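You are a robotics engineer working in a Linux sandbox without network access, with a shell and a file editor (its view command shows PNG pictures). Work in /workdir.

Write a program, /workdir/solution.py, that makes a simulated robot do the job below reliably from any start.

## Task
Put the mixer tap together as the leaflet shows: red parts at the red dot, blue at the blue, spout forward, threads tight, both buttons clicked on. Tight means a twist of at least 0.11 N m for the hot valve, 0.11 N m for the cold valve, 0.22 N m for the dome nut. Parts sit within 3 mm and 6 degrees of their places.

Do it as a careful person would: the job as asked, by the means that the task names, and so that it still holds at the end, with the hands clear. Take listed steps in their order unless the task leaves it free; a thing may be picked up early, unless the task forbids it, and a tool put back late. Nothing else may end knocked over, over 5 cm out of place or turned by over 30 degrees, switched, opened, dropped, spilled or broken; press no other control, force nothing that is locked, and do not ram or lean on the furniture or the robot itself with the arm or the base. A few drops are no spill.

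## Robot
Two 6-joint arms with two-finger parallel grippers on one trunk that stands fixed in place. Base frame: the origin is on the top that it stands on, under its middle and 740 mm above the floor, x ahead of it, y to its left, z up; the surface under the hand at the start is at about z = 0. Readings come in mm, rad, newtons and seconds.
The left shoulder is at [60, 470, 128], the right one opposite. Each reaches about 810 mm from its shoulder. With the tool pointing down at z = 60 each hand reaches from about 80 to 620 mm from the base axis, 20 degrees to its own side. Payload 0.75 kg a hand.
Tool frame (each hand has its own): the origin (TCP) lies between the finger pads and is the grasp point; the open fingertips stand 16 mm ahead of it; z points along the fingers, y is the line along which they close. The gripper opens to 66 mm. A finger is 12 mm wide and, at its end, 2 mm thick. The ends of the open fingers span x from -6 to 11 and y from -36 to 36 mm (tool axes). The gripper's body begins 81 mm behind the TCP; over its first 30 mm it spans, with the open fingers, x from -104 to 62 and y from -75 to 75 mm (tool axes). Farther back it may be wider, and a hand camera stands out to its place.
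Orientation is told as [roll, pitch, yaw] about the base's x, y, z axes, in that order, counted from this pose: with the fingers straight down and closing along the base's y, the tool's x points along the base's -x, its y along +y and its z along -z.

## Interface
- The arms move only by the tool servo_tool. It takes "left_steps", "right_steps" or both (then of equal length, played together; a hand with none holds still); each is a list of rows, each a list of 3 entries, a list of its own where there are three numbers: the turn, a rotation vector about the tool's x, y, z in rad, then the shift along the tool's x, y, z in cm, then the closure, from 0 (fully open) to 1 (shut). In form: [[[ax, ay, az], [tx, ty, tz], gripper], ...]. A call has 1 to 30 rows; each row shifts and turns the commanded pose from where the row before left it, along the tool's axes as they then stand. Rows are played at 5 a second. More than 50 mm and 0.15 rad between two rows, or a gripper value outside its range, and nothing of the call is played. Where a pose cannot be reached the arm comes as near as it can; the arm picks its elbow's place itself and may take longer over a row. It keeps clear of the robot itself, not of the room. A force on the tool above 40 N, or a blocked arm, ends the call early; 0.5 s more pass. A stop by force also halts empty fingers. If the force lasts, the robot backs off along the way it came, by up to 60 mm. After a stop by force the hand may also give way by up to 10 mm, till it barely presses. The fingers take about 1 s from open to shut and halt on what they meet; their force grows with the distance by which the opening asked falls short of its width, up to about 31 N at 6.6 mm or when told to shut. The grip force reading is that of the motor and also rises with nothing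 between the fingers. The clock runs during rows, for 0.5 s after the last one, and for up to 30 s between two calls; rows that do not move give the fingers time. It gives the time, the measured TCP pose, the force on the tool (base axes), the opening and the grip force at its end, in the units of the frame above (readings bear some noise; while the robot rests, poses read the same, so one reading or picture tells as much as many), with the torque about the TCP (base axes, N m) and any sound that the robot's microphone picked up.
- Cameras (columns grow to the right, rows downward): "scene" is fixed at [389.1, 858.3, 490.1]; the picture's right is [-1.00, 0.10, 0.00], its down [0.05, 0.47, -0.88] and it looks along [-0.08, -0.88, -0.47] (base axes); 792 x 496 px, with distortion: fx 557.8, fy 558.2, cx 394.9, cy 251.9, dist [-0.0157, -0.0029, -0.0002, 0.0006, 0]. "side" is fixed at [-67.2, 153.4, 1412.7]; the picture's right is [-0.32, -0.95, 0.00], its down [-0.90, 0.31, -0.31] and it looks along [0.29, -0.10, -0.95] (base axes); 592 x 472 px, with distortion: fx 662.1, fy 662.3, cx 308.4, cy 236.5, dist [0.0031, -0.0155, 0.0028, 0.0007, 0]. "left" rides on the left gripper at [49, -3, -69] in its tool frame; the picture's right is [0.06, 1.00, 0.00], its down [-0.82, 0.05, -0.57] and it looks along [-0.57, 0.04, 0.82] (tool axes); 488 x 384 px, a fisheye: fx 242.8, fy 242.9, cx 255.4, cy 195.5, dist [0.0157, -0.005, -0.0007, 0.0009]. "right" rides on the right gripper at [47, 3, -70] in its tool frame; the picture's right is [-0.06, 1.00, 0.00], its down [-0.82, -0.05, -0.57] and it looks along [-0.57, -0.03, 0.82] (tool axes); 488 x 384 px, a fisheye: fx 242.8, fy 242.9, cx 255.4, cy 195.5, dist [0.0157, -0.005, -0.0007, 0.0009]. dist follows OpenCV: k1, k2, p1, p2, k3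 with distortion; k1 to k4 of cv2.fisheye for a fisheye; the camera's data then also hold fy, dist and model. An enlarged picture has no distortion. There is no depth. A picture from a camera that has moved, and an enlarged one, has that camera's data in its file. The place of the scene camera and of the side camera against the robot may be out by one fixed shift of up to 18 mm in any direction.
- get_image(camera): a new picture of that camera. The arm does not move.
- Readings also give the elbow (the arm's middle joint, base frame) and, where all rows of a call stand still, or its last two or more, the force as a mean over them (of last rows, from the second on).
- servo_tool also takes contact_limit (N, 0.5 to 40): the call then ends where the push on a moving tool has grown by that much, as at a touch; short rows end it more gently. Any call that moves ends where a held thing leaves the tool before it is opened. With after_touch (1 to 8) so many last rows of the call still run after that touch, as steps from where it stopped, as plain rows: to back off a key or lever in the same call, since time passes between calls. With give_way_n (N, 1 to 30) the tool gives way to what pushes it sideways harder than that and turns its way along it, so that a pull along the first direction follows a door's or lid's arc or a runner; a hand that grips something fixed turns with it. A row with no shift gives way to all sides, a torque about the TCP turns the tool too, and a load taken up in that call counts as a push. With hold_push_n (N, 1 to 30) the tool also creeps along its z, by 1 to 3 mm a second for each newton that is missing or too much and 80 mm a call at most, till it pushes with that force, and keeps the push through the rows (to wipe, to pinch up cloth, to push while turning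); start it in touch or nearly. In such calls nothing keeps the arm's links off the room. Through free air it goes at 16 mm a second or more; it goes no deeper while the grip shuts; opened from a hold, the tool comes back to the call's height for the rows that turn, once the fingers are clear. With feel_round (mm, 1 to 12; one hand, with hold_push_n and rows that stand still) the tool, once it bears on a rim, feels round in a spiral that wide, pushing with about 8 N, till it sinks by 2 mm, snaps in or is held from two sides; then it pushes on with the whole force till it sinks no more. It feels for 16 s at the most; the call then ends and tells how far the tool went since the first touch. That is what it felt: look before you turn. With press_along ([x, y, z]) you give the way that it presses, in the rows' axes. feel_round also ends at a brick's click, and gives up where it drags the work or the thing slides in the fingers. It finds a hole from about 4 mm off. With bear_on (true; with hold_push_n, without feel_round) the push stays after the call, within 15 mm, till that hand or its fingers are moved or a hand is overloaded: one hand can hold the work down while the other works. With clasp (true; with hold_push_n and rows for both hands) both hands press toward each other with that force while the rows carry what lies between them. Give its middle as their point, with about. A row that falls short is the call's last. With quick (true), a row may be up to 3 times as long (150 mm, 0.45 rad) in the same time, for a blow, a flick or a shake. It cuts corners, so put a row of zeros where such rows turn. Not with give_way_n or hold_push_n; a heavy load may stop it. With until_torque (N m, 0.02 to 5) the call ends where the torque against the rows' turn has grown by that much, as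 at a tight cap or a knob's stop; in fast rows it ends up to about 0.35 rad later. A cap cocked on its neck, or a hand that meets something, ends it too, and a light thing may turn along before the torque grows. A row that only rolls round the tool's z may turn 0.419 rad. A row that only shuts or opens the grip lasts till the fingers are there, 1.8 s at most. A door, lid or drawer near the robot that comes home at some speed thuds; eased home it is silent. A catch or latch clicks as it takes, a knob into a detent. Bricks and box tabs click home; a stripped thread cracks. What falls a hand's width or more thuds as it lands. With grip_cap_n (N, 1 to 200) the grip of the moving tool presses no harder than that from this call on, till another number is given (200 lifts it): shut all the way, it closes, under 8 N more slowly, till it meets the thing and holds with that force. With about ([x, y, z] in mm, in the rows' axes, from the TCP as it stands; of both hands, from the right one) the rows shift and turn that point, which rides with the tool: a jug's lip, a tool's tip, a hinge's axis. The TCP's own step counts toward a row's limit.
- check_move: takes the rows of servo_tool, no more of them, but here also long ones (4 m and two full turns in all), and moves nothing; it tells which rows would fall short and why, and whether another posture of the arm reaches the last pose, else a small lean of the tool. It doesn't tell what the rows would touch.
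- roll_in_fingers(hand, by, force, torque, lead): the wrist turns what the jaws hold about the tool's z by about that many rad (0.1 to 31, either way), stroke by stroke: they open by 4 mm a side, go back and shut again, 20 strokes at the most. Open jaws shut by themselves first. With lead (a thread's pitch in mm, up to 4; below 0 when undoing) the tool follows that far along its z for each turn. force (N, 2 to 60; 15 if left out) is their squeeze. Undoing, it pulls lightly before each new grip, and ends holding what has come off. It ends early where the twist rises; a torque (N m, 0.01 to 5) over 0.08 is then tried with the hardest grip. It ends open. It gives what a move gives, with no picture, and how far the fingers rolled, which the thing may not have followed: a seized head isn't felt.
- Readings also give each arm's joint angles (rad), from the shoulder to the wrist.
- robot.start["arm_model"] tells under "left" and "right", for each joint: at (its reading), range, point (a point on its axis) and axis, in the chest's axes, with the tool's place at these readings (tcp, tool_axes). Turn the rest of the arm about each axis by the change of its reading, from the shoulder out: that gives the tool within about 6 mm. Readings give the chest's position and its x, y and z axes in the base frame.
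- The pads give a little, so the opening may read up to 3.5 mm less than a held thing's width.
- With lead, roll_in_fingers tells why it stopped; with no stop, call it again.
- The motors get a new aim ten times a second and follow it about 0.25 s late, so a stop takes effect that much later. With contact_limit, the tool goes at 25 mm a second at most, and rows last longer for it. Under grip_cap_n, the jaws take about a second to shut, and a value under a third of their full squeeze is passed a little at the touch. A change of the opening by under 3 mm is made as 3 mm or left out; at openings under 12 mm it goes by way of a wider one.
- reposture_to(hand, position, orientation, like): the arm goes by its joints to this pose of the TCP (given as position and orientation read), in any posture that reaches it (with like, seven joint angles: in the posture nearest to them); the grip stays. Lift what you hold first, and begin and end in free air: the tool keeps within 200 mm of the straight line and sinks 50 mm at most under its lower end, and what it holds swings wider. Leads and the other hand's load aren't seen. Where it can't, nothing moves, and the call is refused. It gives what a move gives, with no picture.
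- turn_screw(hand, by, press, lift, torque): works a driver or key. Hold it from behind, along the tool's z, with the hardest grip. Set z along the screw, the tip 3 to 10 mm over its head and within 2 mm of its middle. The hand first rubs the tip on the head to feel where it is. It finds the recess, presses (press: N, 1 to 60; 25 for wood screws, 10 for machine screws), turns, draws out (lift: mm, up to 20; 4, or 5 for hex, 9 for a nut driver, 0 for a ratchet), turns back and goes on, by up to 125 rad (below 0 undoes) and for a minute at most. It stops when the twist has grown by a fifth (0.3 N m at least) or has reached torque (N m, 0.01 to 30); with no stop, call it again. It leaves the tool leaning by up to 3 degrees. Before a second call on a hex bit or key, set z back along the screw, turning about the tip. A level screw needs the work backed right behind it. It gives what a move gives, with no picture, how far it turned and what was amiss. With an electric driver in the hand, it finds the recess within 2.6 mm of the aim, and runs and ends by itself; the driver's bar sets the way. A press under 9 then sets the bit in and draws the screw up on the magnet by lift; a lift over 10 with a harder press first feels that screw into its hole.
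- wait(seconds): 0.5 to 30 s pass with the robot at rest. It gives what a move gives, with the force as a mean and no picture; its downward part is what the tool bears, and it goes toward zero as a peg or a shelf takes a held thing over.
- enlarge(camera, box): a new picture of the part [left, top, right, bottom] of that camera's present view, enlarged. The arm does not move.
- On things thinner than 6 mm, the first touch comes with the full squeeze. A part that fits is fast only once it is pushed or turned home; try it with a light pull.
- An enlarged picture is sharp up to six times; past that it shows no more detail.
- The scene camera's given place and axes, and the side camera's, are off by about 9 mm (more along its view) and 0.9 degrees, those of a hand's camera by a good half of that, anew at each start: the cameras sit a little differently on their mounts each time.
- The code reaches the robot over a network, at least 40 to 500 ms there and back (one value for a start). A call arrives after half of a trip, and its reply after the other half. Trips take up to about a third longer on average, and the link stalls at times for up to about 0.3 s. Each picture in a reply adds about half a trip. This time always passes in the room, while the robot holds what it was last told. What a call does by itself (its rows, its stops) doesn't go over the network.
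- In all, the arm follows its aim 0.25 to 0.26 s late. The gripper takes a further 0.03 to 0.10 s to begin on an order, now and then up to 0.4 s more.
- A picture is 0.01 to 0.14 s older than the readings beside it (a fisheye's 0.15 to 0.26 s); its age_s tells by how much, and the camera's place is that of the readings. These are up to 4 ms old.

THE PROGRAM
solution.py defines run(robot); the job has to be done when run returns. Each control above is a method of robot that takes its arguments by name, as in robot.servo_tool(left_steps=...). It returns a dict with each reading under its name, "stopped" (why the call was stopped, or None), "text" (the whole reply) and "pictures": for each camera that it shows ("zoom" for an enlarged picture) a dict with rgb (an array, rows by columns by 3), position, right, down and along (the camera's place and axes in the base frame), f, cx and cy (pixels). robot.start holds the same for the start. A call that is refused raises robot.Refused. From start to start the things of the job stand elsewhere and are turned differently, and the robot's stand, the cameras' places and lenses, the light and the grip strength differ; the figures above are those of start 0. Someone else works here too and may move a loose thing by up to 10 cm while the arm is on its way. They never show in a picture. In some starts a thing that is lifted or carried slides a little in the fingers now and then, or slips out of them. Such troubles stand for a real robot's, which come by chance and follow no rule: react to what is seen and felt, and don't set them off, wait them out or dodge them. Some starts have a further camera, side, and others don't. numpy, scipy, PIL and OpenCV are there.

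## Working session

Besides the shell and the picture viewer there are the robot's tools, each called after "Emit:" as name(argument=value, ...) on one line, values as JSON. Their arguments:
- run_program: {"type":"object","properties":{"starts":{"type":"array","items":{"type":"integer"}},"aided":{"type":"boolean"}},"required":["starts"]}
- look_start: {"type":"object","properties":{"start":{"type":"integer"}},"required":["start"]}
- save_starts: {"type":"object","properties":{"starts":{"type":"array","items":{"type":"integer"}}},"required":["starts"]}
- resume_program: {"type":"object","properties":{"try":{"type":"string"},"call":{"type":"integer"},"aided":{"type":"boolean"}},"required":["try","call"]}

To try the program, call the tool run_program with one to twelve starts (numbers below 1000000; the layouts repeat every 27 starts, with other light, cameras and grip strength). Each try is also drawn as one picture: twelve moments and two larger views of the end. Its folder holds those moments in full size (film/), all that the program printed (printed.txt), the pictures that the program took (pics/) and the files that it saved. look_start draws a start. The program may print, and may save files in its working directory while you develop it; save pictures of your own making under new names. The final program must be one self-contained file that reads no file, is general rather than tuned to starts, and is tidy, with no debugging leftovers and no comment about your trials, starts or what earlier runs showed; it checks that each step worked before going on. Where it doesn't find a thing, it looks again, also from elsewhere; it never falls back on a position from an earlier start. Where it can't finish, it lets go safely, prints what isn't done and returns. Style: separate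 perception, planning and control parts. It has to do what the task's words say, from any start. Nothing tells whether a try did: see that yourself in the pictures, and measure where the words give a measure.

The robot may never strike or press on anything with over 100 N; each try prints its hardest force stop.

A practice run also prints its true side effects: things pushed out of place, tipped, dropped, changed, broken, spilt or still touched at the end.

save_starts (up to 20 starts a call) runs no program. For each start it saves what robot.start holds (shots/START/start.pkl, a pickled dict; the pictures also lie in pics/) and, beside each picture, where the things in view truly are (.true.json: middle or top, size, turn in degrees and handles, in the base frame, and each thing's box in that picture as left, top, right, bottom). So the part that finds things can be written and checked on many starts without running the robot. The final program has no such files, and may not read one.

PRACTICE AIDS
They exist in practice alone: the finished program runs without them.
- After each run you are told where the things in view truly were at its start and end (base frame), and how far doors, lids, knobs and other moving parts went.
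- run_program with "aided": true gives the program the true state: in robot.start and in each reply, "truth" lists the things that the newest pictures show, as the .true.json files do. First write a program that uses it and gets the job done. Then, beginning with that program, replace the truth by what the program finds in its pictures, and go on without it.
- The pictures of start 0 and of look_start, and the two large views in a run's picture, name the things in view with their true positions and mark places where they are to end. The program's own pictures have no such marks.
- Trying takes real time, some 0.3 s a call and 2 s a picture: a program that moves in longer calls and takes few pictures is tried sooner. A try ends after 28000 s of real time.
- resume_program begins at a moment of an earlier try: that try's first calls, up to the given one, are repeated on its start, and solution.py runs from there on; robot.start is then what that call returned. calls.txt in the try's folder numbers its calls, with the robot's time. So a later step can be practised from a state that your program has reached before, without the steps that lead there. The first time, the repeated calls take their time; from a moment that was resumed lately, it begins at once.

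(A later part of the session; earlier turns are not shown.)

```bash
cd /workdir; grep -v '^see\|^tap\|^dumped' runs/020_start2/printed.txt | cut -c1-260 | head -52
```

```text
===== hot valve
at grasp [-0.1  0.   0.5  0.3 -0.1 -0. ]
closed 24.0 33.0 [-0.1  0.1  1.1  0.4  0.   0.1]
held 0.85 [ 1.3  0.8  0.8 -0.   0.8 -0.1] 24.0
foot [-1.5 -0.4 24.2] tilt 0.3 F [0.8, 0.6, 2.6] T [0.07, 0.08, -0.19] w 24.0 
trimmed foot [ 0.9  0.2 20.6] tilt 0.6 F [-4.6, 3.2, 0.5] T [-0.08, 0.14, -0.1] w 24.0 
lower 12 foot [-0.9 -0.5 13. ] tilt 0.0 F [1.1, 0.3, 1.4] T [0.07, 0.05, -0.18] w 24.0 
lower 5 foot [-0.7 -0.5  7.1] tilt 0.2 F [-0.4, 2.1, 5.8] T [0.22, -0.08, -0.11] w 24.0 
held 0.81 [-0.2  0.1 -0.2  0.5 -0.3 -0.2] 24.0
foot [-0.6 -0.8  7. ] tilt 0.3 F [-0.4, 2.1, 5.8] T [0.22, -0.08, -0.11] w 24.0 
grip [-0.9 -0.5  3.5  0.2 -0.2 -0.8] 21.0
   2.88 105.1 [0.04, 0.23, 0.07] 
turned 5.1 [([340.0, 87.0, 103.0], 114.0, 0)] [([274.0, 26.0, 68.0], -137.0, 0)]
grip [-1.1  0.4 -0.7  0.4  0.2 -0.5] 21.0
   2.71 107.8 [-0.19, 0.07, 0.02] 
turned 10.2 [([339.0, 88.0, 102.0], -177.0, 0)] [([274.0, 26.0, 68.0], -137.0, 0)]
grip [-1.2 -0.2  1.6  0.2 -0.1 -0.3] 21.0
   0.43 104.1 [0.03, 0.15, 0.0] 
   2.82 103.6 [0.28, 0.22, 0.03] 
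turned 15.6 [([338.0, 90.0, 100.0], -123.0, 0)] [([273.0, 27.0, 68.0], -136.0, 0)]
grip [-1.4  1.5 -1.6  0.6  0.3 -0.5] 21.0
   0.56 106.2 [0.01, 0.22, 0.08] 
   1.22 106.2 [-0.16, -0.04, -0.07] stopped in row 8 (left hand): the torque grew by the amount asked; the commanded pose is n
1.22 L27 T0.13 z106.1 w21.0  | 1.23 L53 T0.36 z106.1 w21.0  | 
turned 19.2 [([338.0, 90.0, 99.0], 30.0, 0)] [([273.0, 27.0, 68.0], -136.0, 0)]
TRUE [([338.0, 90.0, 99.0], 30.0, 0)] [([273.0, 27.0, 68.0], -136.0, 0)]
===== check valve
at grasp [-0.1  0.8  0.   0.1 -0.1  0.2]
closed 14.4 32.5 [ 0.6  0.3  0.7 -0.1 -0.1 -0.1]
held 0.81 [-0.4 -0.6 -0.7 -0.3  0.1 -0. ] 14.4
foot [-1.1  0.7 41. ] tilt 0.1 F [5.3, -11.0, 3.1] T [0.13, 0.03, 0.0] w 14.4 
trimmed foot [ 0.5 -0.2 41.3] tilt 0.5 F [3.2, -7.8, 2.4] T [0.17, -0.01, 0.03] w 14.4 
lower 33.0 foot [-0.9 -0.2 36.5] tilt 0.3 F [2.1, -6.2, 1.6] T [0.02, 0.1, -0.02] w 14.4 
lower 20.0 foot [-1.   0.2 20.5] tilt 0.3 F [4.9, -8.8, 3.3] T [0.13, 0.12, -0.02] w 14.4 
lower 0 foot [-1.2  0.4  8.2] tilt 0.6 F [2.1, -1.2, 13.1] T [0.42, -0.01, 0.03] w 14.4 
push 5 foot [-1.2  0.5  8.1] tilt 0.7 F [2.7, -5.1, 11.0] T [0.23, -0.01, 0.01] w 14.4  
push 5 foot [-1.2  0.5  8.1] tilt 0.7 F [0.2, -2.3, 9.3] T [0.11, -0.08, 0.01] w 14.4  
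push 10 foot [-1.2  0.4  8.1] tilt 0.6 F [1.6, -3.9, 16.1] T [0.33, -0.05, -0.01] w 14.4  
push 10 foot [-1.3  0.5  8.1] tilt 0.6 F [0.8, -3.7, 15.9] T [0.32, -0.08, 0.03] w 14.4  
push 20 foot [-1.3  0.4  8.1] tilt 0.8 F [-0.5, -0.8, 24.9] T [0.31, 0.01, 0.01] w 14.4  
push 20 foot [-1.3  0.4  8.1] tilt 0.8 F [3.1, -7.4, 26.2] T [0.36, 0.04, 0.02] w 14.4  
push 30 foot [-1.4  0.4  8.1] tilt 0.9 F [3.2, -5.6, 35.9] T [0.29, 0.26, 0.03] w 14.4  
push 30 foot [-1.3  0.3  8.1] tilt 0.9 F [1.9, -5.2, 34.8] T [0.24, 0.29, 0.03] w 14.4  
held 0.6 [-0.5 -0.2  0.2  0.4 -0.8  0. ] 14.4
foot [-1.7  0.6  7.9] tilt 1.6 F [1.9, -5.2, 34.8] T [0.24, 0.29, 0.03] w 14.4 
TRUE [([273.0, 28.0, 124.0], -93.0, 0)] [([273.0, 27.0, 68.0], -136.0, 0)]
===== lower glide ring
at grasp [-1.6  1.7 -0.7  0.3  0.1 -0.1]
closed 38.8 31.9 [-1.4  2.   0.3  0.4  0.2 -0.1]
held 0.71 [-0.7 -1.4 -0.7  0.2 -0.7  0.3] 38.8
foot [-2.5 -1.1 65.2] tilt 0.2 F [6.5, -10.9, 2.1] T [0.17, 0.05, 0.03] w 38.8 
trimmed foot [-0.4  0.  65.7] tilt 0.3 F [5.6, -9.8, 1.1] T [-0.09, -0.1, 0.01] w 38.8 
```

View /workdir/runs/020_start2/check_valve.png

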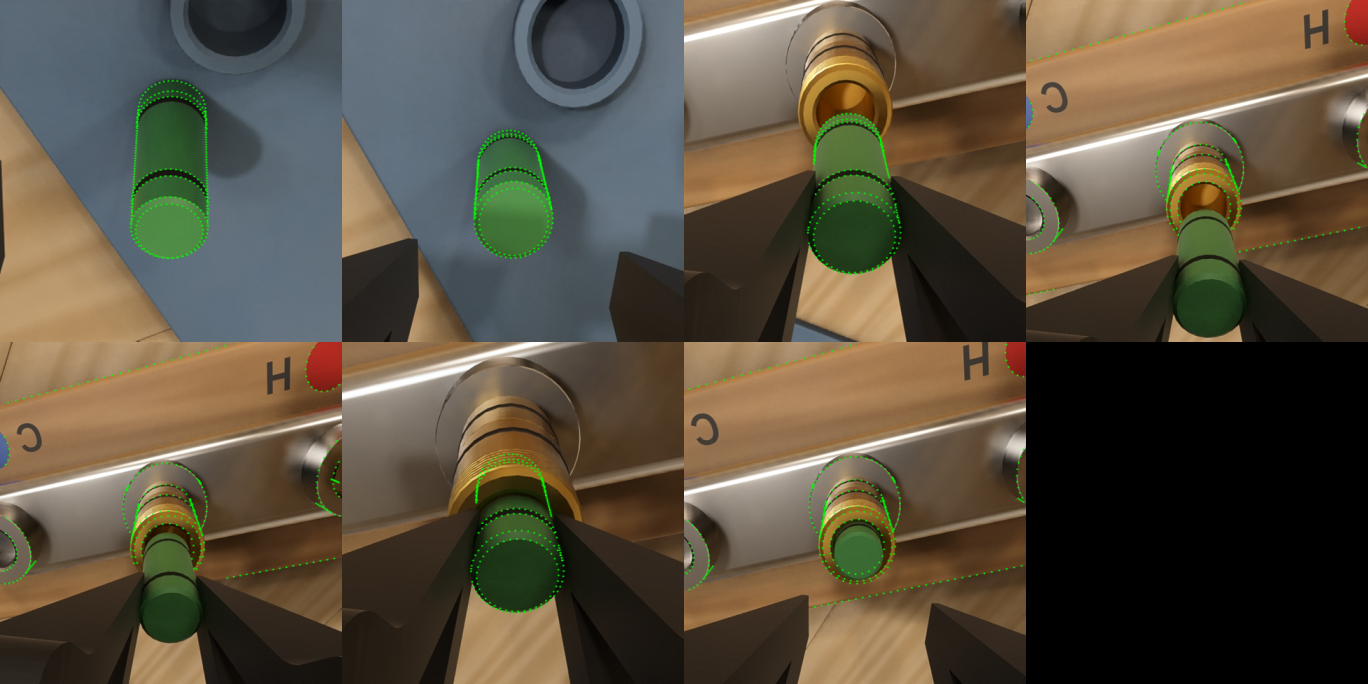

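```bash
cd /workdir; ls; wc -l src/* dev/*.py; cat solution.py; ls runs | tail -5
```

```text
dev
pics
runs
shots
solution.py
src
start0
tmp
  274 src/a_geom.py
  220 src/b_pic.py
  141 src/c_models.py
  141 src/e_kin.py
  234 src/f_plan.py
  131 src/g_arm.py
   40 dev/core.py
  159 dev/exp.py
   95 dev/lib0.py
   17 dev/mont.py
   19 dev/plot.py
    6 dev/reach.py
   12 dev/rec.py
   27 dev/replay.py
   12 dev/tab.py
 1528 total
import sys; sys.path.insert(0,'/workdir/dev')
from exp import *
def run(robot):
    robot=Rec(robot); robot.n=27; s=load(robot,'/workdir/runs/015_start2/s0.pkl'); last=None
    try:
        for n,F in(('hot valve',()),('check valve',(5,10,20,30)),('lower glide ring',()),('spout',(5,10,20,30)),('upper glide ring',()),('dome nut',(5,)),('hot shroud',(5,)),('hot handle',(5,10,20,30)),('hot button',(5,10,20,30))):
            p=s.P[n]
            if last and last is not s.arm(p): s.travel(last,frame(TOOL_DOWN,[260,last.side*430,280]))
            install(s,p,F,(12,5) if p.kind is VALVE else None); last=s.arm(p)
    finally:
        robot.save()
        if s.shots: mont(s.shots[-8:],'shots.png',4,0.7)
016_start2
017_start2
018_start2
019_start2
020_start2
```

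```bash
cd /workdir; cat src/a_geom.py src/b_pic.py
```

```text
from functools import lru_cache

import cv2
import numpy as np
from scipy.spatial import ConvexHull
from scipy.spatial.transform import Rotation

cv2.setNumThreads(1)

# ======================================================================================
# Geometry
# ======================================================================================

EX, EY, EZ = np.eye(3)
TOOL_DOWN = np.diag([-1.0, 1.0, -1.0])


def unit(v):
    v = np.asarray(v, float)
    return v / (np.linalg.norm(v, axis=-1, keepdims=True) + 1e-12)


def norm(v):
    return float(np.linalg.norm(v))


def wrap(angle, period=2 * np.pi):
    return (angle + period / 2) % period - period / 2


def rot(vector):
    return cv2.Rodrigues(np.array(vector, float))[0]


def rotvec(matrix):
    return Rotation.from_matrix(matrix[:3, :3]).as_rotvec()


def frame(rotation=None, position=(0, 0, 0)):
    pose = np.eye(4)
    if rotation is not None:
        pose[:3, :3] = rotation[:3, :3]
    pose[:3, 3] = position
    return pose


def shift(x=0.0, y=0.0, z=0.0):
    return frame(None, (x, y, z))


def turn(vector):
    return frame(rot(vector))


def inverse(pose):
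    return frame(pose[:3, :3].T, -pose[:3, :3].T @ pose[:3, 3])


def apply(pose, points):
    return np.asarray(points, float) @ pose[:3, :3].T + pose[:3, 3]


def moved(pose, offset):
    return frame(pose, pose[:3, 3] + offset)


def about_y(angle):
    c, s = np.cos(angle), np.sin(angle)
    return np.array([[c, 0, s], [0, 1, 0], [-s, 0, c]])


def about_z(angle):
    c, s = np.cos(angle), np.sin(angle)
    return np.array([[c, -s, 0], [s, c, 0], [0, 0, 1]])


def along(z, position=(0, 0, 0), x=None):
    """A frame with this z axis, and its x axis as near as can be to x."""
    z = unit(z)
    if x is None or norm(np.cross(x, z)) < 1e-6:
        x = EX if abs(z[0]) < 0.9 else EY
    y = unit(np.cross(z, x))
    return frame(np.column_stack([np.cross(y, z), y, z]), position)


def angle_between(a, b):
    return float(np.arctan2(norm(np.cross(a, b)), np.dot(a, b)))


def heading(vector):
    return float(np.arctan2(vector[1], vector[0]))


def level(angle):
    return np.array([np.cos(angle), np.sin(angle), 0.0])


def difference(a, b):
    """Shift and turn, in the outer axes, that take pose a to pose b."""
    return np.r_[b[:3, 3] - a[:3, 3], rotvec(b[:3, :3] @ a[:3, :3].T)]


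def nudged(pose, step):
    return frame(rot(step[3:]) @ pose[:3, :3], pose[:3, 3] + step[:3])


def box_corners(xs, ys, zs):
    return np.array([(x, y, z) for x in xs for y in ys for z in zs], float)


class Shape:
    """A rigid model: cone frusta and convex hulls, with the edges that show on them."""

    def __init__(self, spacing=1.5):
        self.spacing = spacing
        self.frusta = np.zeros((0, 9))
        self.hulls = []
        self.corners = np.zeros((0, 3))
        self.edges = np.zeros((0, 10))
        self.flanks = np.zeros((0, 10))

    def _add_edges(self, points, tangents, outward, weight):
        count = len(points)
        rows = np.column_stack([points, np.broadcast_to(tangents, (count, 3)),
                                np.broadcast_to(outward, (count, 3)), np.full(count, weight)])
        self.edges = np.vstack([self.edges, rows])

    def circle(self, radius, z, pose=np.eye(4), outward=(0.0, 1.0), weight=1.0):
        count = 8 * max(2, round(2 * np.pi * round(radius) / self.spacing / 8))
        angles = np.arange(count) * 2 * np.pi / count
        radial = np.column_stack([np.cos(angles), np.sin(angles), 0 * angles])
        axes = pose[:3, :3].T
        self._add_edges(apply(pose, radial * radius + EZ * z), np.cross(EZ, radial) @ axes,
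                        (radial * outward[0] + EZ * outward[1]) @ axes, weight)
        return self

    def line(self, a, b, outward, weight=1.0, count=None):
        a, b = np.array(a, float), np.array(b, float)
        count = count or max(1, round(norm(b - a) / self.spacing))
        share = (np.arange(count)[:, None] + 0.5) / count
        self._add_edges(a + share * (b - a), unit(b - a), unit(outward), weight)
        return self

    def lathe(self, profile, pose=np.eye(4), rims=None, weight=1.0):
        """A turned solid. The profile lists (radius, z) upward; rims names its sharp corners."""
        profile = np.array(profile, float)
        outline = np.vstack([[0, profile[0, 1]], profile, [0, profile[-1, 1]]])
        normals = unit(np.diff(outline, axis=0)[:, ::-1] * [1, -1])
        for k in range(len(profile)) if rims is None else rims:
            self.circle(*profile[k], pose, unit(normals[k] + normals[k + 1]), weight)
        for (r0, z0), (r1, z1) in zip(profile, profile[1:]):
            if z1 - z0 < 1e-6:
                continue
            origin, axis = apply(pose, EZ * z0), pose[:3, 2]
            self.frusta = np.vstack([self.frusta, np.r_[origin, axis, z1 - z0, r0, r1]])
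            count = max(1, round(np.hypot(z1 - z0, r1 - r0) / self.spacing))
            for share in (np.arange(count) + 0.5) / count:
                for side in (-1, 1):
                    row = np.r_[origin + axis * share * (z1 - z0), axis, r0 + share * (r1 - r0),
                                (r1 - r0) / (z1 - z0), side, weight]
                    self.flanks = np.vstack([self.flanks, row])
        return self

    def rod(self, a, b, radius, weight=1.0):
        a, b = np.array(a, float), np.array(b, float)
        return self.lathe([(radius, 0), (radius, norm(b - a))], along(b - a, a), (), weight)

    def hull(self, points):
        self.hulls.append(np.unique(ConvexHull(points).equations.round(6), axis=0))
        self.corners = np.vstack([self.corners, points])
        return self

    def prism(self, corners, z0, z1, top=1.0, sides=1.0, bottom=1.0):
        """An upright prism on corners listed anticlockwise, with weights for its edges."""
        corners = np.column_stack([corners, np.zeros(len(corners))])
        self.hull(np.vstack([corners + EZ * z0, corners + EZ * z1]))
        faces = unit(np.cross(np.roll(corners, -1, 0) - corners, EZ))
        for k, (a, b) in enumerate(zip(corners, np.roll(corners, -1, 0))):
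            if top:
                self.line(a + EZ * z1, b + EZ * z1, faces[k] + EZ, top)
            if bottom:
                self.line(a + EZ * z0, b + EZ * z0, faces[k] - EZ, bottom)
            if sides:
                self.line(a + EZ * z0, a + EZ * z1, faces[k] + faces[k - 1], sides)
        return self

    def include(self, other, pose=np.eye(4), weight=1.0):
        """Adds another shape; with no weight it only hides what lies behind it."""
        axes, back = pose[:3, :3].T, inverse(pose)
        frusta, edges, flanks = other.frusta.copy(), other.edges.copy(), other.flanks.copy()
        for rows in (frusta, edges, flanks):
            rows[:, :3], rows[:, 3:6] = apply(pose, rows[:, :3]), rows[:, 3:6] @ axes
        edges[:, 6:9] = edges[:, 6:9] @ axes
        edges[:, 9] *= weight
        flanks[:, 9] *= weight
        self.frusta = np.vstack([self.frusta, frusta])
        self.hulls += [planes @ back for planes in other.hulls]
        self.corners = np.vstack([self.corners, apply(pose, other.corners)])
        if weight:
            self.edges = np.vstack([self.edges, edges])
            self.flanks = np.vstack([self.flanks, flanks])
        return self

    def hides(self, points, eye):
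        """Which of the points lie behind this shape, seen from the eye."""
        rays = eye - points
        hidden = np.zeros(len(points), bool)
        if len(self.frusta):
            origin, axis = self.frusta[:, :3], self.frusta[:, 3:6]
            length, r0, r1 = self.frusta[:, 6:].T
            z = points @ axis.T - (origin * axis).sum(1)
            dz = rays @ axis.T
            dz[np.abs(dz) < 1e-9] = 1e-9
            t0, t1 = -z / dz, (length - z) / dz
            near, far = np.maximum(np.minimum(t0, t1), 0), np.minimum(np.maximum(t0, t1), 1)
            slope = (r1 - r0) / length
            radius, growth = r0 + slope * z, slope * dz
            a = (rays * rays).sum(1)[:, None] - dz * dz - growth * growth
            b = (points * rays).sum(1)[:, None] - rays @ origin.T - z * dz - radius * growth
            c = ((points * points).sum(1)[:, None] - 2 * points @ origin.T + (origin * origin).sum(1)
                 - z * z - radius * radius)
            inside = np.zeros(z.shape, bool)
            for t in (near, far, np.clip(-b / np.maximum(a, 1e-9), near, far)):
                inside |= (a * t + 2 * b) * t + c < 0
            hidden |= (inside & (near < far)).any(1)
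        for planes in self.hulls:
            height, rate = points @ planes[:, :3].T + planes[:, 3], rays @ planes[:, :3].T
            rate[np.abs(rate) < 1e-9] = 1e-9
            t = -height / rate
            hidden |= np.where(rate < 0, t, 0).max(1).clip(0) < np.where(rate > 0, t, 1).min(1).clip(None, 1)
        return hidden

    def distance(self, points):
        """About how far each point is from the shape; below zero inside it."""
        gaps = np.full(len(points), 1e3)
        if len(self.frusta):
            origin, axis = self.frusta[:, :3], self.frusta[:, 3:6]
            length, r0, r1 = self.frusta[:, 6:].T
            z = points @ axis.T - (origin * axis).sum(1)
            square = (points * points).sum(1)[:, None] - 2 * points @ origin.T + (origin * origin).sum(1)
            out = np.sqrt(np.maximum(square - z * z, 0)) - r0 - (r1 - r0) * (z / length).clip(0, 1)
            past = np.maximum(-z, z - length)
            gaps = (np.hypot(out.clip(0), past.clip(0)) + np.maximum(out, past).clip(None, 0)).min(1)
        for planes in self.hulls:
            gaps = np.minimum(gaps, (points @ planes[:, :3].T + planes[:, 3]).max(1))
        return gaps

    def cloud(self, spacing=5.0):
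        """Points all over the round surfaces and along the edges."""
        points = [self.corners, self.edges[::max(1, int(spacing / self.spacing)), :3]]
        for row in self.frusta:
            length, r0, r1 = row[6:]
            angles = np.linspace(0, 2 * np.pi, max(6, int(2 * np.pi * max(r0, r1) / spacing)), endpoint=False)
            ring, base = np.column_stack([np.cos(angles), np.sin(angles), 0 * angles]), along(row[3:6], row[:3])
            for share in np.linspace(0, 1, int(length / spacing / 1.5) + 2):
                points.append(apply(base, ring * (r0 + share * (r1 - r0)) + EZ * share * length))
        points = np.vstack(points)
        return points[np.unique((points / spacing * 2).round(), axis=0, return_index=True)[1]]

    def outline(self, eye):
        """All edge and silhouette samples: points, tangents, lifted test points, weights."""
        centre, axis = self.flanks[:, :3], self.flanks[:, 3:6]
        radius, slope, side, weight = self.flanks[:, 6:].T
        height = ((eye - centre) * axis).sum(1)
        across = eye - centre - axis * height[:, None]
        cosine = (radius + slope * height) / (np.linalg.norm(across, axis=1) + 1e-9)
        weight = weight * (np.abs(cosine) < 0.97)
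        cosine = cosine.clip(-1, 1)[:, None]
        across = unit(across)
        radial = across * cosine + np.cross(axis, across) * side[:, None] * np.sqrt(1 - cosine ** 2)
        points = np.vstack([self.edges[:, :3], centre + radial * radius[:, None]])
        tangents = np.vstack([self.edges[:, 3:6], unit(axis + radial * slope[:, None])])
        outward = np.vstack([self.edges[:, 6:9], radial])
        return points, tangents, points + 0.25 * outward, np.r_[self.edges[:, 9], weight]
# ======================================================================================
# Perception: pictures and edge fitting
# ======================================================================================

DARK = 14  # added to the brightness that a contrast is measured against, so grain in the shade counts little


class Picture:
    """One picture, with the best known pose of its camera in the room."""

    def __init__(self, data, pose=None):
        self.rgb = np.ascontiguousarray(data["rgb"])
        self.height, self.width = self.rgb.shape[:2]
        self.focal = np.array([data["f"], data.get("fy", data["f"])])
        self.centre = np.array([data["cx"], data["cy"]])
        self.fisheye = data["dist"] if data.get("model") == "fisheye" else None
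        axes = np.column_stack([data["right"], data["down"], data["along"]])
        self.told = frame(Rotation.from_matrix(axes).as_matrix(), data["position"])
        self.pose = self.told if pose is None else pose
        self.screen = None
        self._tones = {}

    def project(self, points):
        """Pixels of points given in the camera's frame."""
        if self.fisheye is None:
            return points[..., :2] / np.maximum(points[..., 2:], 1e-3) * self.focal + self.centre
        radius = np.linalg.norm(points[..., :2], axis=-1, keepdims=True) + 1e-9
        return points[..., :2] / radius * self._bend(np.arctan2(radius, points[..., 2:])) * self.focal + self.centre

    def _bend(self, angle):
        k, square = self.fisheye, angle * angle
        return angle * (1 + square * (k[0] + square * (k[1] + square * (k[2] + square * k[3]))))

    def pixels(self, points):
        return self.project(apply(inverse(self.pose), points))

    def rays(self, pixels):
        """Directions in the room of these pixels."""
        plane = (np.asarray(pixels, float) - self.centre) / self.focal
        if self.fisheye is None:
            rays = np.concatenate([plane, np.ones_like(plane[..., :1])], -1)
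        else:
            angle = bent = np.linalg.norm(plane, axis=-1, keepdims=True) + 1e-9
            for _ in range(4):
                angle = angle + bent - self._bend(angle)
            rays = np.concatenate([plane / bent * np.sin(angle), np.cos(angle)], -1)
        return unit(rays) @ self.pose[:3, :3].T

    def on_plane(self, pixels, z):
        rays = self.rays(pixels)
        return self.pose[:3, 3] + rays * ((z - self.pose[2, 3]) / np.minimum(rays[..., 2:], -1e-3))

    def contains(self, pixels, margin=3):
        return ((pixels >= margin) & (pixels < [self.width - margin, self.height - margin])).all(-1)

    def tones(self, blur):
        """Brightness and two colour differences."""
        if blur not in self._tones:
            mix = np.array([[0.33, 0.34, 0.33], [0.9, 0.0, -0.9], [-0.6, 1.2, -0.6]], np.float32)
            self._tones[blur] = cv2.transform(cv2.GaussianBlur(self.rgb.astype(np.float32), (0, 0), blur), mix)
        return self._tones[blur]


def sample(image, pixels):
    grid = np.ascontiguousarray(pixels, np.float32)
    return cv2.remap(image, grid, None, cv2.INTER_LINEAR, borderMode=cv2.BORDER_REPLICATE)


class Contour:
    """The samples of a shape's outline that one picture shows, and the edges found across them."""

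    def __init__(self, picture, shape, pose, screens=()):
        self.picture = picture
        self.to_camera = inverse(picture.pose)
        local = self.to_camera @ pose
        eye = inverse(local)[:3, 3]
        points, tangents, lifted, weights = shape.outline(eye)
        seen = apply(local, points)
        keep = np.flatnonzero((weights > 0) & (seen[:, 2] > 10) & picture.contains(picture.project(seen)))
        keep = keep[~shape.hides(lifted[keep], eye)]
        self.unscreened = len(keep)
        for screen in filter(None, (picture.screen, *screens)):
            keep = keep[~screen.hides(apply(pose, lifted[keep]), picture.pose[:3, 3])]
        seen, tangents = seen[keep], tangents[keep] @ local[:3, :3].T
        self.index, self.points = keep, points[keep]
        self.pixels = picture.project(seen)
        self.range = np.linalg.norm(seen, axis=1)
        self.planes = unit(np.cross(seen, tangents))
        run = picture.project(seen + 0.1 * tangents) - self.pixels
        self.tangents = unit(run)
        self.normals = self.tangents[:, ::-1] * [1, -1]
        self.gain = 10 * ((picture.project(seen + 0.1 * self.planes) - self.pixels) * self.normals).sum(1)
        self.weights = weights[keep] * np.minimum(10 * np.linalg.norm(run, axis=1) / (np.abs(self.gain) + 1e-9), 1)

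    def search(self, reach, blur):
        """Finds the edges within reach pixels of each sample."""
        step = max(0.5, 0.6 * blur)
        count = int(reach / step) + 2
        offsets = np.arange(-count, count + 1) * step
        line = self.pixels[:, None] + offsets[None, :, None] * self.normals[:, None]
        tones = self.picture.tones(blur)
        lanes = [sample(tones, line + k * (1 + blur) * self.tangents[:, None]) for k in (-1, 0, 1)]
        profile = sum(lanes) / 3
        rise = np.linalg.norm(profile[:, 2:] - profile[:, :-2], axis=2) / (2 * step)
        sideways = np.linalg.norm(lanes[2] - lanes[0], axis=2)[:, 1:-1] / (2 + 2 * blur)
        before, peak, after = rise[:, :-2], rise[:, 1:-1], rise[:, 2:]
        contrast = (peak - 1.2 * sideways[:, 1:-1]).clip(0) * (blur + 0.7) * 2.5 / (profile[:, 2:-2, 0] + DARK)
        self.strength = ((peak > before) & (peak >= after)) * contrast ** 2 / (contrast ** 2 + 0.1 ** 2)
        self.offsets = offsets[2:-2] + step * 0.5 * (before - after) / np.minimum(before + after - 2 * peak, -1e-9)
        return self

    def misfit(self, pose):
        """How far each sample has gone along its normal at this pose, and the rates of that."""
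        room = apply(pose, self.points)
        scale = self.gain[:, None] * self.planes
        gone = (scale * apply(self.to_camera, room)).sum(1)
        pull = scale @ self.to_camera[:3, :3]
        return gone, np.hstack([pull, np.cross(room - pose[:3, 3], pull)])

    def match(self, gone, sigma):
        """The likeliest edge for each sample, and the trust in it."""
        errors = self.offsets - gone[:, None]
        likely = self.strength * np.exp(-0.5 * np.minimum((errors / sigma) ** 2, 50))
        best = likely.argmax(1)[:, None]
        return np.take_along_axis(errors, best, 1)[:, 0], np.take_along_axis(likely, best, 1)[:, 0]


class Fit:
    """A shape's pose, how much of its outline the pictures bear out, and how firmly they fix it."""

    def __init__(self, pose, score=0.0, support=0.0, information=None):
        self.pose, self.score, self.support = pose, score, support
        self.information = np.zeros((6, 6)) if information is None else information


def firmness(position_mm, turn_deg, axes=np.eye(3)):
    """Information matrix of a guess with these standard errors along the given axes."""
    both = np.kron(np.eye(2), axes[:3, :3])
    return both / np.r_[np.broadcast_to(position_mm, 3), np.radians(np.broadcast_to(turn_deg, 3))] ** 2 @ both.T


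def fit_shape(pictures, shape, pose, prior, sigmas=(6, 3, 1.5, 1), screens=(), anchor=None):
    """Moves the shape till its outline lies on the pictures' edges, from coarse to fine."""
    anchor = pose if anchor is None else anchor
    for sigma in sigmas:
        contours = [Contour(picture, shape, pose, screens) for picture in pictures]
        contours = [c.search(2.5 * sigma + 1, 0.7 if sigma < 2.5 else 1.2 if sigma < 5 else 2.0)
                    for c in contours if len(c.points) > 5]
        if not contours:
            return Fit(pose)
        for _ in range(4):
            information, pull, support, total = np.zeros((6, 6)), np.zeros(6), 0.0, 1e-9
            for contour in contours:
                gone, rates = contour.misfit(pose)
                errors, trust = contour.match(gone, sigma)
                weighted = rates.T * (trust * contour.weights / (2 * sigma) ** 2)
                information += weighted @ rates
                pull += weighted @ errors
                support += trust @ contour.weights
                total += contour.weights.sum()
            pose = nudged(pose, np.linalg.solve(information + prior, pull + prior @ difference(pose, anchor)))
    return Fit(pose, float(support / total), float(support), information)


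DIRECTIONS = 8


def direction_maps(tones):
    """For each of eight edge directions, how strongly such an edge shows near each pixel."""
    gx, gy = cv2.Sobel(tones, cv2.CV_32F, 1, 0, scale=0.125), cv2.Sobel(tones, cv2.CV_32F, 0, 1, scale=0.125)
    add = np.ones((1, 3), np.float32)
    xx, yy, xy = (cv2.transform(product, add) for product in (gx * gx, gy * gy, gx * gy))
    energy = np.hypot(xx - yy, 2 * xy) + 1e-9
    strength = energy / (energy + (0.035 * (tones[..., 0] + DARK)) ** 2)
    maps = []
    for angle in np.arange(DIRECTIONS) * 2 * np.pi / DIRECTIONS:
        agreement = 0.5 + ((xx - yy) * np.float32(np.cos(angle)) + 2 * xy * np.float32(np.sin(angle))) / (2 * energy)
        agreement *= agreement
        agreement *= agreement
        maps.append(cv2.GaussianBlur(strength * agreement * agreement, (0, 0), 0.8))
    maps = np.array(maps)
    return maps - 0.7 * maps.mean(0)


def slide(maps, pixels, normals, weights, reach, most=150):
    """Scores of a set of edge samples for every shift within reach."""
    pick = np.linspace(0, len(pixels) - 1, min(most, len(pixels))).astype(int)
    bins = np.round(np.arctan2(normals[pick, 1], normals[pick, 0]) * DIRECTIONS / np.pi).astype(int) % DIRECTIONS
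    size = 2 * reach + 1
    scores = np.zeros((size, size), np.float32)
    for k, (x, y), weight in zip(bins, np.round(pixels[pick]).astype(int) - reach, weights[pick].astype(np.float32)):
        left, top = max(-x, 0), max(-y, 0)
        window = maps[k, y + top:max(y + size, 0), x + left:max(x + size, 0)]
        scores[top:top + window.shape[0], left:left + window.shape[1]] += weight * window
    return scores / (weights[pick].sum() + 1e-9)


def peaks(scores, count, apart):
    """The highest separate maxima of a map, as (value, [x, y])."""
    tops = cv2.dilate(scores, np.ones((2 * apart + 1, 2 * apart + 1), np.uint8))
    rows, columns = np.nonzero((scores >= tops) & (scores > 0))
    order = np.argsort(-scores[rows, columns])[:count]
    return [(float(scores[rows[k], columns[k]]), np.array([columns[k], rows[k]], float)) for k in order]


def swings(picture, shape, pose, reach, count=3, screens=(), shrink=2):
    """Poses, swung about the camera by up to reach pixels, at which the outline meets most edges."""
    contour = Contour(picture, shape, pose, screens)
    if len(contour.points) < 10:
        return []
    small = cv2.resize(picture.tones(0.7), None, fx=1 / shrink, fy=1 / shrink, interpolation=cv2.INTER_AREA)
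    reach = int(reach / shrink) + 1
    scores = slide(direction_maps(small), (contour.pixels + 0.5) / shrink - 0.5, contour.normals,
                   contour.weights, reach, 300)
    middle, eye = contour.pixels.mean(0), shift(*picture.pose[:3, 3])
    poses = []
    for _, place in peaks(scores, count, 2):
        before, after = picture.rays([middle, middle + (place - reach) * shrink])
        poses.append(eye @ turn(np.cross(before, after)) @ inverse(eye) @ pose)
    return poses
```

```bash
cd /workdir; cat src/c_models.py src/e_kin.py
```

```text
# ======================================================================================
# Perception: what the things look like (mm; a part's origin is the middle of its foot)
# ======================================================================================

PORT_X, PORT_Z, COLLAR_Z, POST_Z, DOT_Y, DOT_Z = 90.0, 81.4, 74.4, 135.0, -43.0, 37.5
BOARD_Z = 8.0
TIP = 16.0  # the fingertips' lead over the TCP
FULL_OPENING = 66.0


def body_shape():
    """The red dot lies at -x, the blue one at +x, both on the front side, -y."""
    shape = Shape(2.5)
    shape.hull(box_corners((-139.5, 139.5), (-59.5, 59.5), (0, 35.3)))
    shape.hull(box_corners((-114, 114), (-24, 24), (30, 59)))
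    for side in (-1, 1):
        shape.line((-130, side * 59.8, 35.6), (130, side * 59.8, 35.6), (0, side, 1), 0.7, 60)
        shape.line((side * 139.8, -52, 35.6), (side * 139.8, 52, 35.6), (side, 0, 1), 0.7, 24)
        shape.circle(11.0, DOT_Z, shift(side * PORT_X, DOT_Y), weight=1.5)
        port = shift(side * PORT_X)
        shape.lathe([(19.0, 61), (19.0, PORT_Z)], port, [1]).circle(11.85, PORT_Z, port)
    shape.lathe([(20.9, 61), (20.9, COLLAR_Z)], rims=[1])
    shape.lathe([(13.3, COLLAR_Z), (13.3, POST_Z - 1), (12.0, POST_Z)], rims=[1, 2]).circle(9.4, POST_Z)
    for z in (85.5, 108.4):
        shape.circle(13.6, z, outward=(1, 0))
    return shape


def finger_corners(opening, side):
    gap = opening / 2
    corners = [(-3, 0, TIP), (7.1, 0, TIP), (-3, 1.5, TIP), (7.1, 1.5, TIP), (16.1, 22, -30), (-20, 22, -30),
               (-29, 7.4, -55), (26, 7.4, -52), (-29, 27, -55), (26, 27, -52), (-20, 27, -81), (20, 27, -81),
               (-20, 8, -81), (20, 8, -81)]
    return np.array([(x, side * (gap + y), z) for x, y, z in corners])


def fingers_shape(opening):
    """The two fingers in the tool's frame, with the edges that the hand's camera sees against the room."""
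    shape = Shape()
    for side in (-1, 1):
        corners = finger_corners(opening, side)
        shape.line(corners[3], corners[4], (1, side, 0), 1, 30)
        shape.line(corners[0], corners[6], (-1, -side, 0), 1, 40)
        shape.line(corners[0] + EX, corners[1] - EX, EZ, 1.5, 8)
    return shape


def fingers_screen(opening):
    shape = Shape()
    for side in (-1, 1):
        corners = finger_corners(opening, side)
        grown = corners + 0.5 * np.sign(corners - corners[:4].mean(0))
        shape.hull(grown[:7]).hull(np.vstack([grown[4:], [(12, side * (opening / 2 + 3), -12)]]))
    return shape


def hand_shape(opening):
    """All of the hand that could touch something."""
    shape = Shape()
    for side in (-1, 1):
        corners = finger_corners(opening, side)
        shape.hull(corners[:8]).hull(corners[4:])
    shape.hull(box_corners((-22, 22), (-78, 78), (-112, -81)))
    shape.hull(box_corners((20, 63), (-20, 20), (-112, -73)))
    shape.hull(box_corners((-120, -20), (-24, 24), (-145, -91)))
    return shape.hull(box_corners((-35, 35), (-35, 35), (-230, -112)))


def board_shape(side):
    """The mat on the robot's left (side 1) or right, with its cups and pegs; x runs away from the robot."""
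    shape = Shape(6.0).hull(box_corners((-160, 160), (-120, 120), (0, BOARD_Z - 0.3)))
    for sign in (-1, 1):
        shape.line((-148, sign * 120, BOARD_Z), (148, sign * 120, BOARD_Z), (0, sign, 1))
        shape.line((sign * 160, -108, BOARD_Z), (sign * 160, 108, BOARD_Z), (sign, 0, 1))
    for x, y, radius, top in FIXTURES[side]:
        shape.include(Shape(3.0).lathe([(radius, BOARD_Z), (radius, top)], rims=[1]), shift(x, y))
    return shape


def capped(profile, groove=None, hole=None):
    shape = Shape(1.0).lathe(profile)
    if groove:
        shape.circle(np.interp(groove, *np.transpose(profile)[::-1]), groove, outward=(1, 0), weight=0.6)
    if hole:
        shape.circle(hole, profile[-1][1], weight=1.5)
    return shape


def valve_shape():
    shape = Shape(1.0).lathe([(8.3, 0), (9.7, 1.2), (9.7, 11), (9.7, 19.8)], rims=[0, 1, 2])
    shape.prism([level(np.pi / 6 + k * np.pi / 3)[:2] * 12.7 for k in range(6)], 19.8, 31.8)
    return shape.lathe([(7.9, 31.8), (7.9, 37.8)]).lathe([(3.95, 37.8), (3.95, 73), (3, 74)], rims=[0, 2])


def check_valve_shape():
    shape = Shape(1.0).lathe([(6.8, 0), (8, 1.2), (8, 45.9), (7, 47)], weight=0.7)
    for z in (6.0, 8.3, 36.5, 38.9):
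        shape.circle(8.15, z, outward=(1, 0))
    return shape


def handle_shape():
    shape = capped([(11, 0), (11, 19), (10, 20)], hole=4.5)
    arm = [(4.7, 10.5), (3.4, 19), (5.45, 22.8), (5.45, 27), (2, 29.5)]
    for k in range(4):
        shape.lathe(arm, along(level(k * np.pi / 2), (0, 0, 12)), rims=())
    return shape


def spout_shape():
    """The sleeve stands on the origin and the spout points along x."""
    shape = Shape(1.5).lathe([(20, 0), (20, 38)]).circle(14.2, 38).circle(15, 0, outward=(0, -1))
    bends = [(20, 0, 18), (58, 0, 18), (116, 0, 77), (147, 0, 77)]
    for a, b in zip(bends, bends[1:]):
        shape.rod(a, b, 8.2)
    return shape.rod((150, 0, 74), (150, 0, 56), 8.2).lathe([(10.5, 35), (10.5, 56)], shift(150))


class Kind:
    """A sort of part. It looks the same after a turn of 360 / folds degrees; no folds means that it is round."""

    def __init__(self, name, shape, folds=0):
        self.name, self.shape, self.folds = name, shape, folds
        self.cloud = shape.cloud(4.0)
        self.centre = (self.cloud.min(0) + self.cloud.max(0)) / 2 * [folds == 1, 0, 1]
        self.height = self.cloud[:, 2].max()
        self.size = np.linalg.norm(self.cloud - self.centre, axis=1).max()


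FIXTURES = {1: [(20, -60, 14.5, 20), (-43, 40, 12.5, 20), (105, 36, 17, 16)],
            -1: [(20, 60, 14.5, 20), (35, -80, 13, 20), (-115, -80, 9, 42), (105, -36, 17, 16)]}
BODY = body_shape()
BOARDS = {side: board_shape(side) for side in FIXTURES}
VALVE = Kind("valve", valve_shape(), 6)
CHECK_VALVE = Kind("check valve", check_valve_shape())
RING = Kind("ring", capped([(20, 0), (20, 4.6)], hole=13.9).circle(14.5, 0, outward=(0, -1)))
SPOUT = Kind("spout", spout_shape(), 1)
NUT = Kind("nut", capped([(20.05, 0), (20.05, 29), (15, 34)], 26.3))
SHROUD = Kind("shroud", capped([(19, 0), (18.05, 24), (15, 27)], 19.4, 4.6))
HANDLE = Kind("handle", handle_shape(), 4)
BUTTON = Kind("button", capped([(9, 0), (9, 10.9), (7, 12.9)], 6.0))
# ======================================================================================
# Planning: kinematics
# ======================================================================================

JOINTS = [0, 1, 3, 4, 5, 6]  # the readings list a seventh joint that does not move


class Kinematics:
    """One arm as its readings describe it: waist, shoulder, elbow and a ball wrist."""

    def __init__(self, start, hand):
        model = start["arm_model"][hand]
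        points, at = np.array(model["point"], float), np.array(model["at"])
        self.limits = np.array(model["range"])[JOINTS]
        self.shoulder = points[1] + np.round(start["chest position"])
        self.signs = np.where([True, False, False, True, False, True], np.sign(model["axis"][0][2]), 1.0)
        self.upper, self.fore = norm(points[3] - points[1]), norm(points[5] - points[3])
        self.hand = norm(model["tcp"] - points[5])
        self.crook = np.arctan2((points[3] - points[1]) @ level(at[0] * self.signs[0]), points[3, 2] - points[1, 2]) - at[1]

    def chain(self, joints):
        """Elbow, wrist, tool pose and the six joint axes."""
        waist, shoulder, elbow, roll, pitch, twist = joints * self.signs
        plane = about_z(waist)
        elbow_at = self.shoulder + self.upper * plane @ about_y(shoulder + self.crook)[:, 2]
        forearm = plane @ about_y(shoulder + elbow) @ about_z(roll)
        wrist_at = elbow_at + self.fore * forearm[:, 2]
        tool = forearm @ about_y(pitch) @ about_z(twist)
        axes = np.array([EZ, plane[:, 1], plane[:, 1], forearm[:, 2], forearm[:, 1], tool[:, 2]])
        return elbow_at, wrist_at, frame(tool, wrist_at + self.hand * tool[:, 2]), axes * self.signs[:, None]

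    def forward(self, joints):
        return self.chain(joints)[2]

    def jacobian(self, joints):
        elbow, wrist, tool, axes = self.chain(joints)
        pivots = np.array([self.shoulder, self.shoulder, elbow, wrist, wrist, wrist])
        return np.vstack([np.cross(axes, tool[:3, 3] - pivots).T, axes.T])

    def backward(self, pose, near=None):
        """Joint angles with the elbow up, as near to those given as can be; out of reach the arm is stretched."""
        reach = pose[:3, 3] - self.hand * pose[:3, 2] - self.shoulder
        waist, span = heading(reach), norm(reach)
        bend = np.arccos(np.clip((span ** 2 - self.upper ** 2 - self.fore ** 2) / (2 * self.upper * self.fore), -1, 1))
        rise = np.arctan2(np.hypot(reach[0], reach[1]), reach[2])
        rise -= np.arctan2(self.fore * np.sin(bend), self.upper + self.fore * np.cos(bend))
        wrist = (about_z(waist) @ about_y(rise + bend)).T @ pose[:3, :3]
        pitch = np.arctan2(np.hypot(wrist[0, 2], wrist[1, 2]), wrist[2, 2])
        roll, twist = np.arctan2(wrist[1, 2], wrist[0, 2]), np.arctan2(wrist[2, 1], -wrist[2, 0])
        joints = np.array([waist, rise - self.crook, bend + self.crook, roll, pitch, twist]) * self.signs
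        if near is None:
            return joints
        other = joints * [1, 1, 1, 1, -1, 1] + [0, 0, 0, np.pi, 0, np.pi]
        return min((near + wrap(option - near) for option in (joints, other)), key=lambda option: norm(option - near))


def read_pose(reply, hand):
    return frame(Rotation.from_euler("xyz", reply[hand + "_orientation"]).as_matrix() @ TOOL_DOWN,
                 reply[hand + "_position"])


class ArmModel(Kinematics):
    """An arm as it truly is: the errors are six joint offsets, the foot's shift and the camera's mounting."""

    SPREAD = np.array([0.012, 0.012, 0.015, 0.04, 0.04, 0.04, 5, 5, 5, 6, 6, 6, 0.012, 0.012, 0.012])

    def __init__(self, start, hand):
        super().__init__(start, hand)
        self.lens = Picture(start["pictures"][hand])
        self.told_mount = inverse(read_pose(start, hand)) @ self.lens.told
        self.errors = np.zeros(15)

    def tool(self, joints):
        return moved(self.forward(joints + self.errors[:6]), self.errors[6:9])

    def mount(self):
        return nudged(self.told_mount, self.errors[9:])

    def camera(self, joints):
        return self.tool(joints) @ self.mount()

    def joints_for(self, pose, near=None):
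        near = None if near is None else near + self.errors[:6]
        return self.backward(moved(pose, -self.errors[6:9]), near) - self.errors[:6]

    def ease(self, joints):
        """How far (rad) these joints are from their stops, a stretched elbow and a straight wrist."""
        room = np.minimum(joints - self.limits[:, 0], self.limits[:, 1] - joints)
        return min(room.min() - 0.04, joints[2] + self.errors[2] - self.crook - 0.25, joints[4] - 0.3,
                   2.2 - abs(joints[3]))


class Calibration:
    """Fits both arms' errors and the places of the tap body to all that the hands' cameras saw of it."""

    def __init__(self, models):
        self.models = models
        self.places = []  # x, y and heading of the body, one entry for each place it has stood at
        self.sights = []

    @staticmethod
    def body_at(place):
        return frame(about_z(place[2]), (place[0], place[1], 0))

    @property
    def body(self):
        return self.body_at(self.places[-1])

    def new_place(self, pose):
        self.places.append(np.array([pose[0, 3], pose[1, 3], heading(pose[:3, 0])]))

    def add(self, model, camera, fit, joints=None):
        """Notes a fit of the body or, without joints, one of the hand's own fingers."""
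        axes = np.kron(np.eye(2), camera[:3, :3])
        floor = firmness(0.3, 0.3) if joints is None else firmness(0.7, 0.25)
        spread = np.linalg.inv(axes.T @ fit.information @ axes + firmness(100, 60)) + np.linalg.inv(floor)
        weight = np.linalg.cholesky(np.linalg.inv(spread)).T
        self.sights.append((model, joints, len(self.places) - 1, inverse(camera) @ fit.pose, weight))

    def _residuals(self, values):
        for k, model in enumerate(self.models):
            model.errors = values[15 * k:15 * k + 15]
        self.places = list(values[15 * len(self.models):].reshape(-1, 3))
        rows = [model.errors / model.SPREAD for model in self.models]
        for model, joints, place, seen, weight in self.sights:
            expected = (inverse(model.mount()) if joints is None
                        else inverse(model.camera(joints)) @ self.body_at(self.places[place]))
            rows.append(weight @ difference(expected, seen))
        return np.concatenate(rows)

    def solve(self):
        values = np.concatenate([model.errors for model in self.models] + self.places)
        fixed = 15 * len(self.models)
        for _ in range(3):
            residuals = self._residuals(values)
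            rates = np.column_stack([self._residuals(values + step) - residuals
                                     for step in 1e-5 * np.eye(len(values))]) / 1e-5
            misfits = (residuals[fixed:].reshape(-1, 6) ** 2).mean(1)
            weighted = rates.T * np.r_[np.ones(fixed), np.repeat(1 / (1 + misfits / 4), 6)]
            values = values - np.linalg.solve(weighted @ rates + 1e-6 * np.eye(len(values)), weighted @ residuals)
        return np.sqrt((self._residuals(values)[fixed:].reshape(-1, 6) ** 2).mean(1))
```

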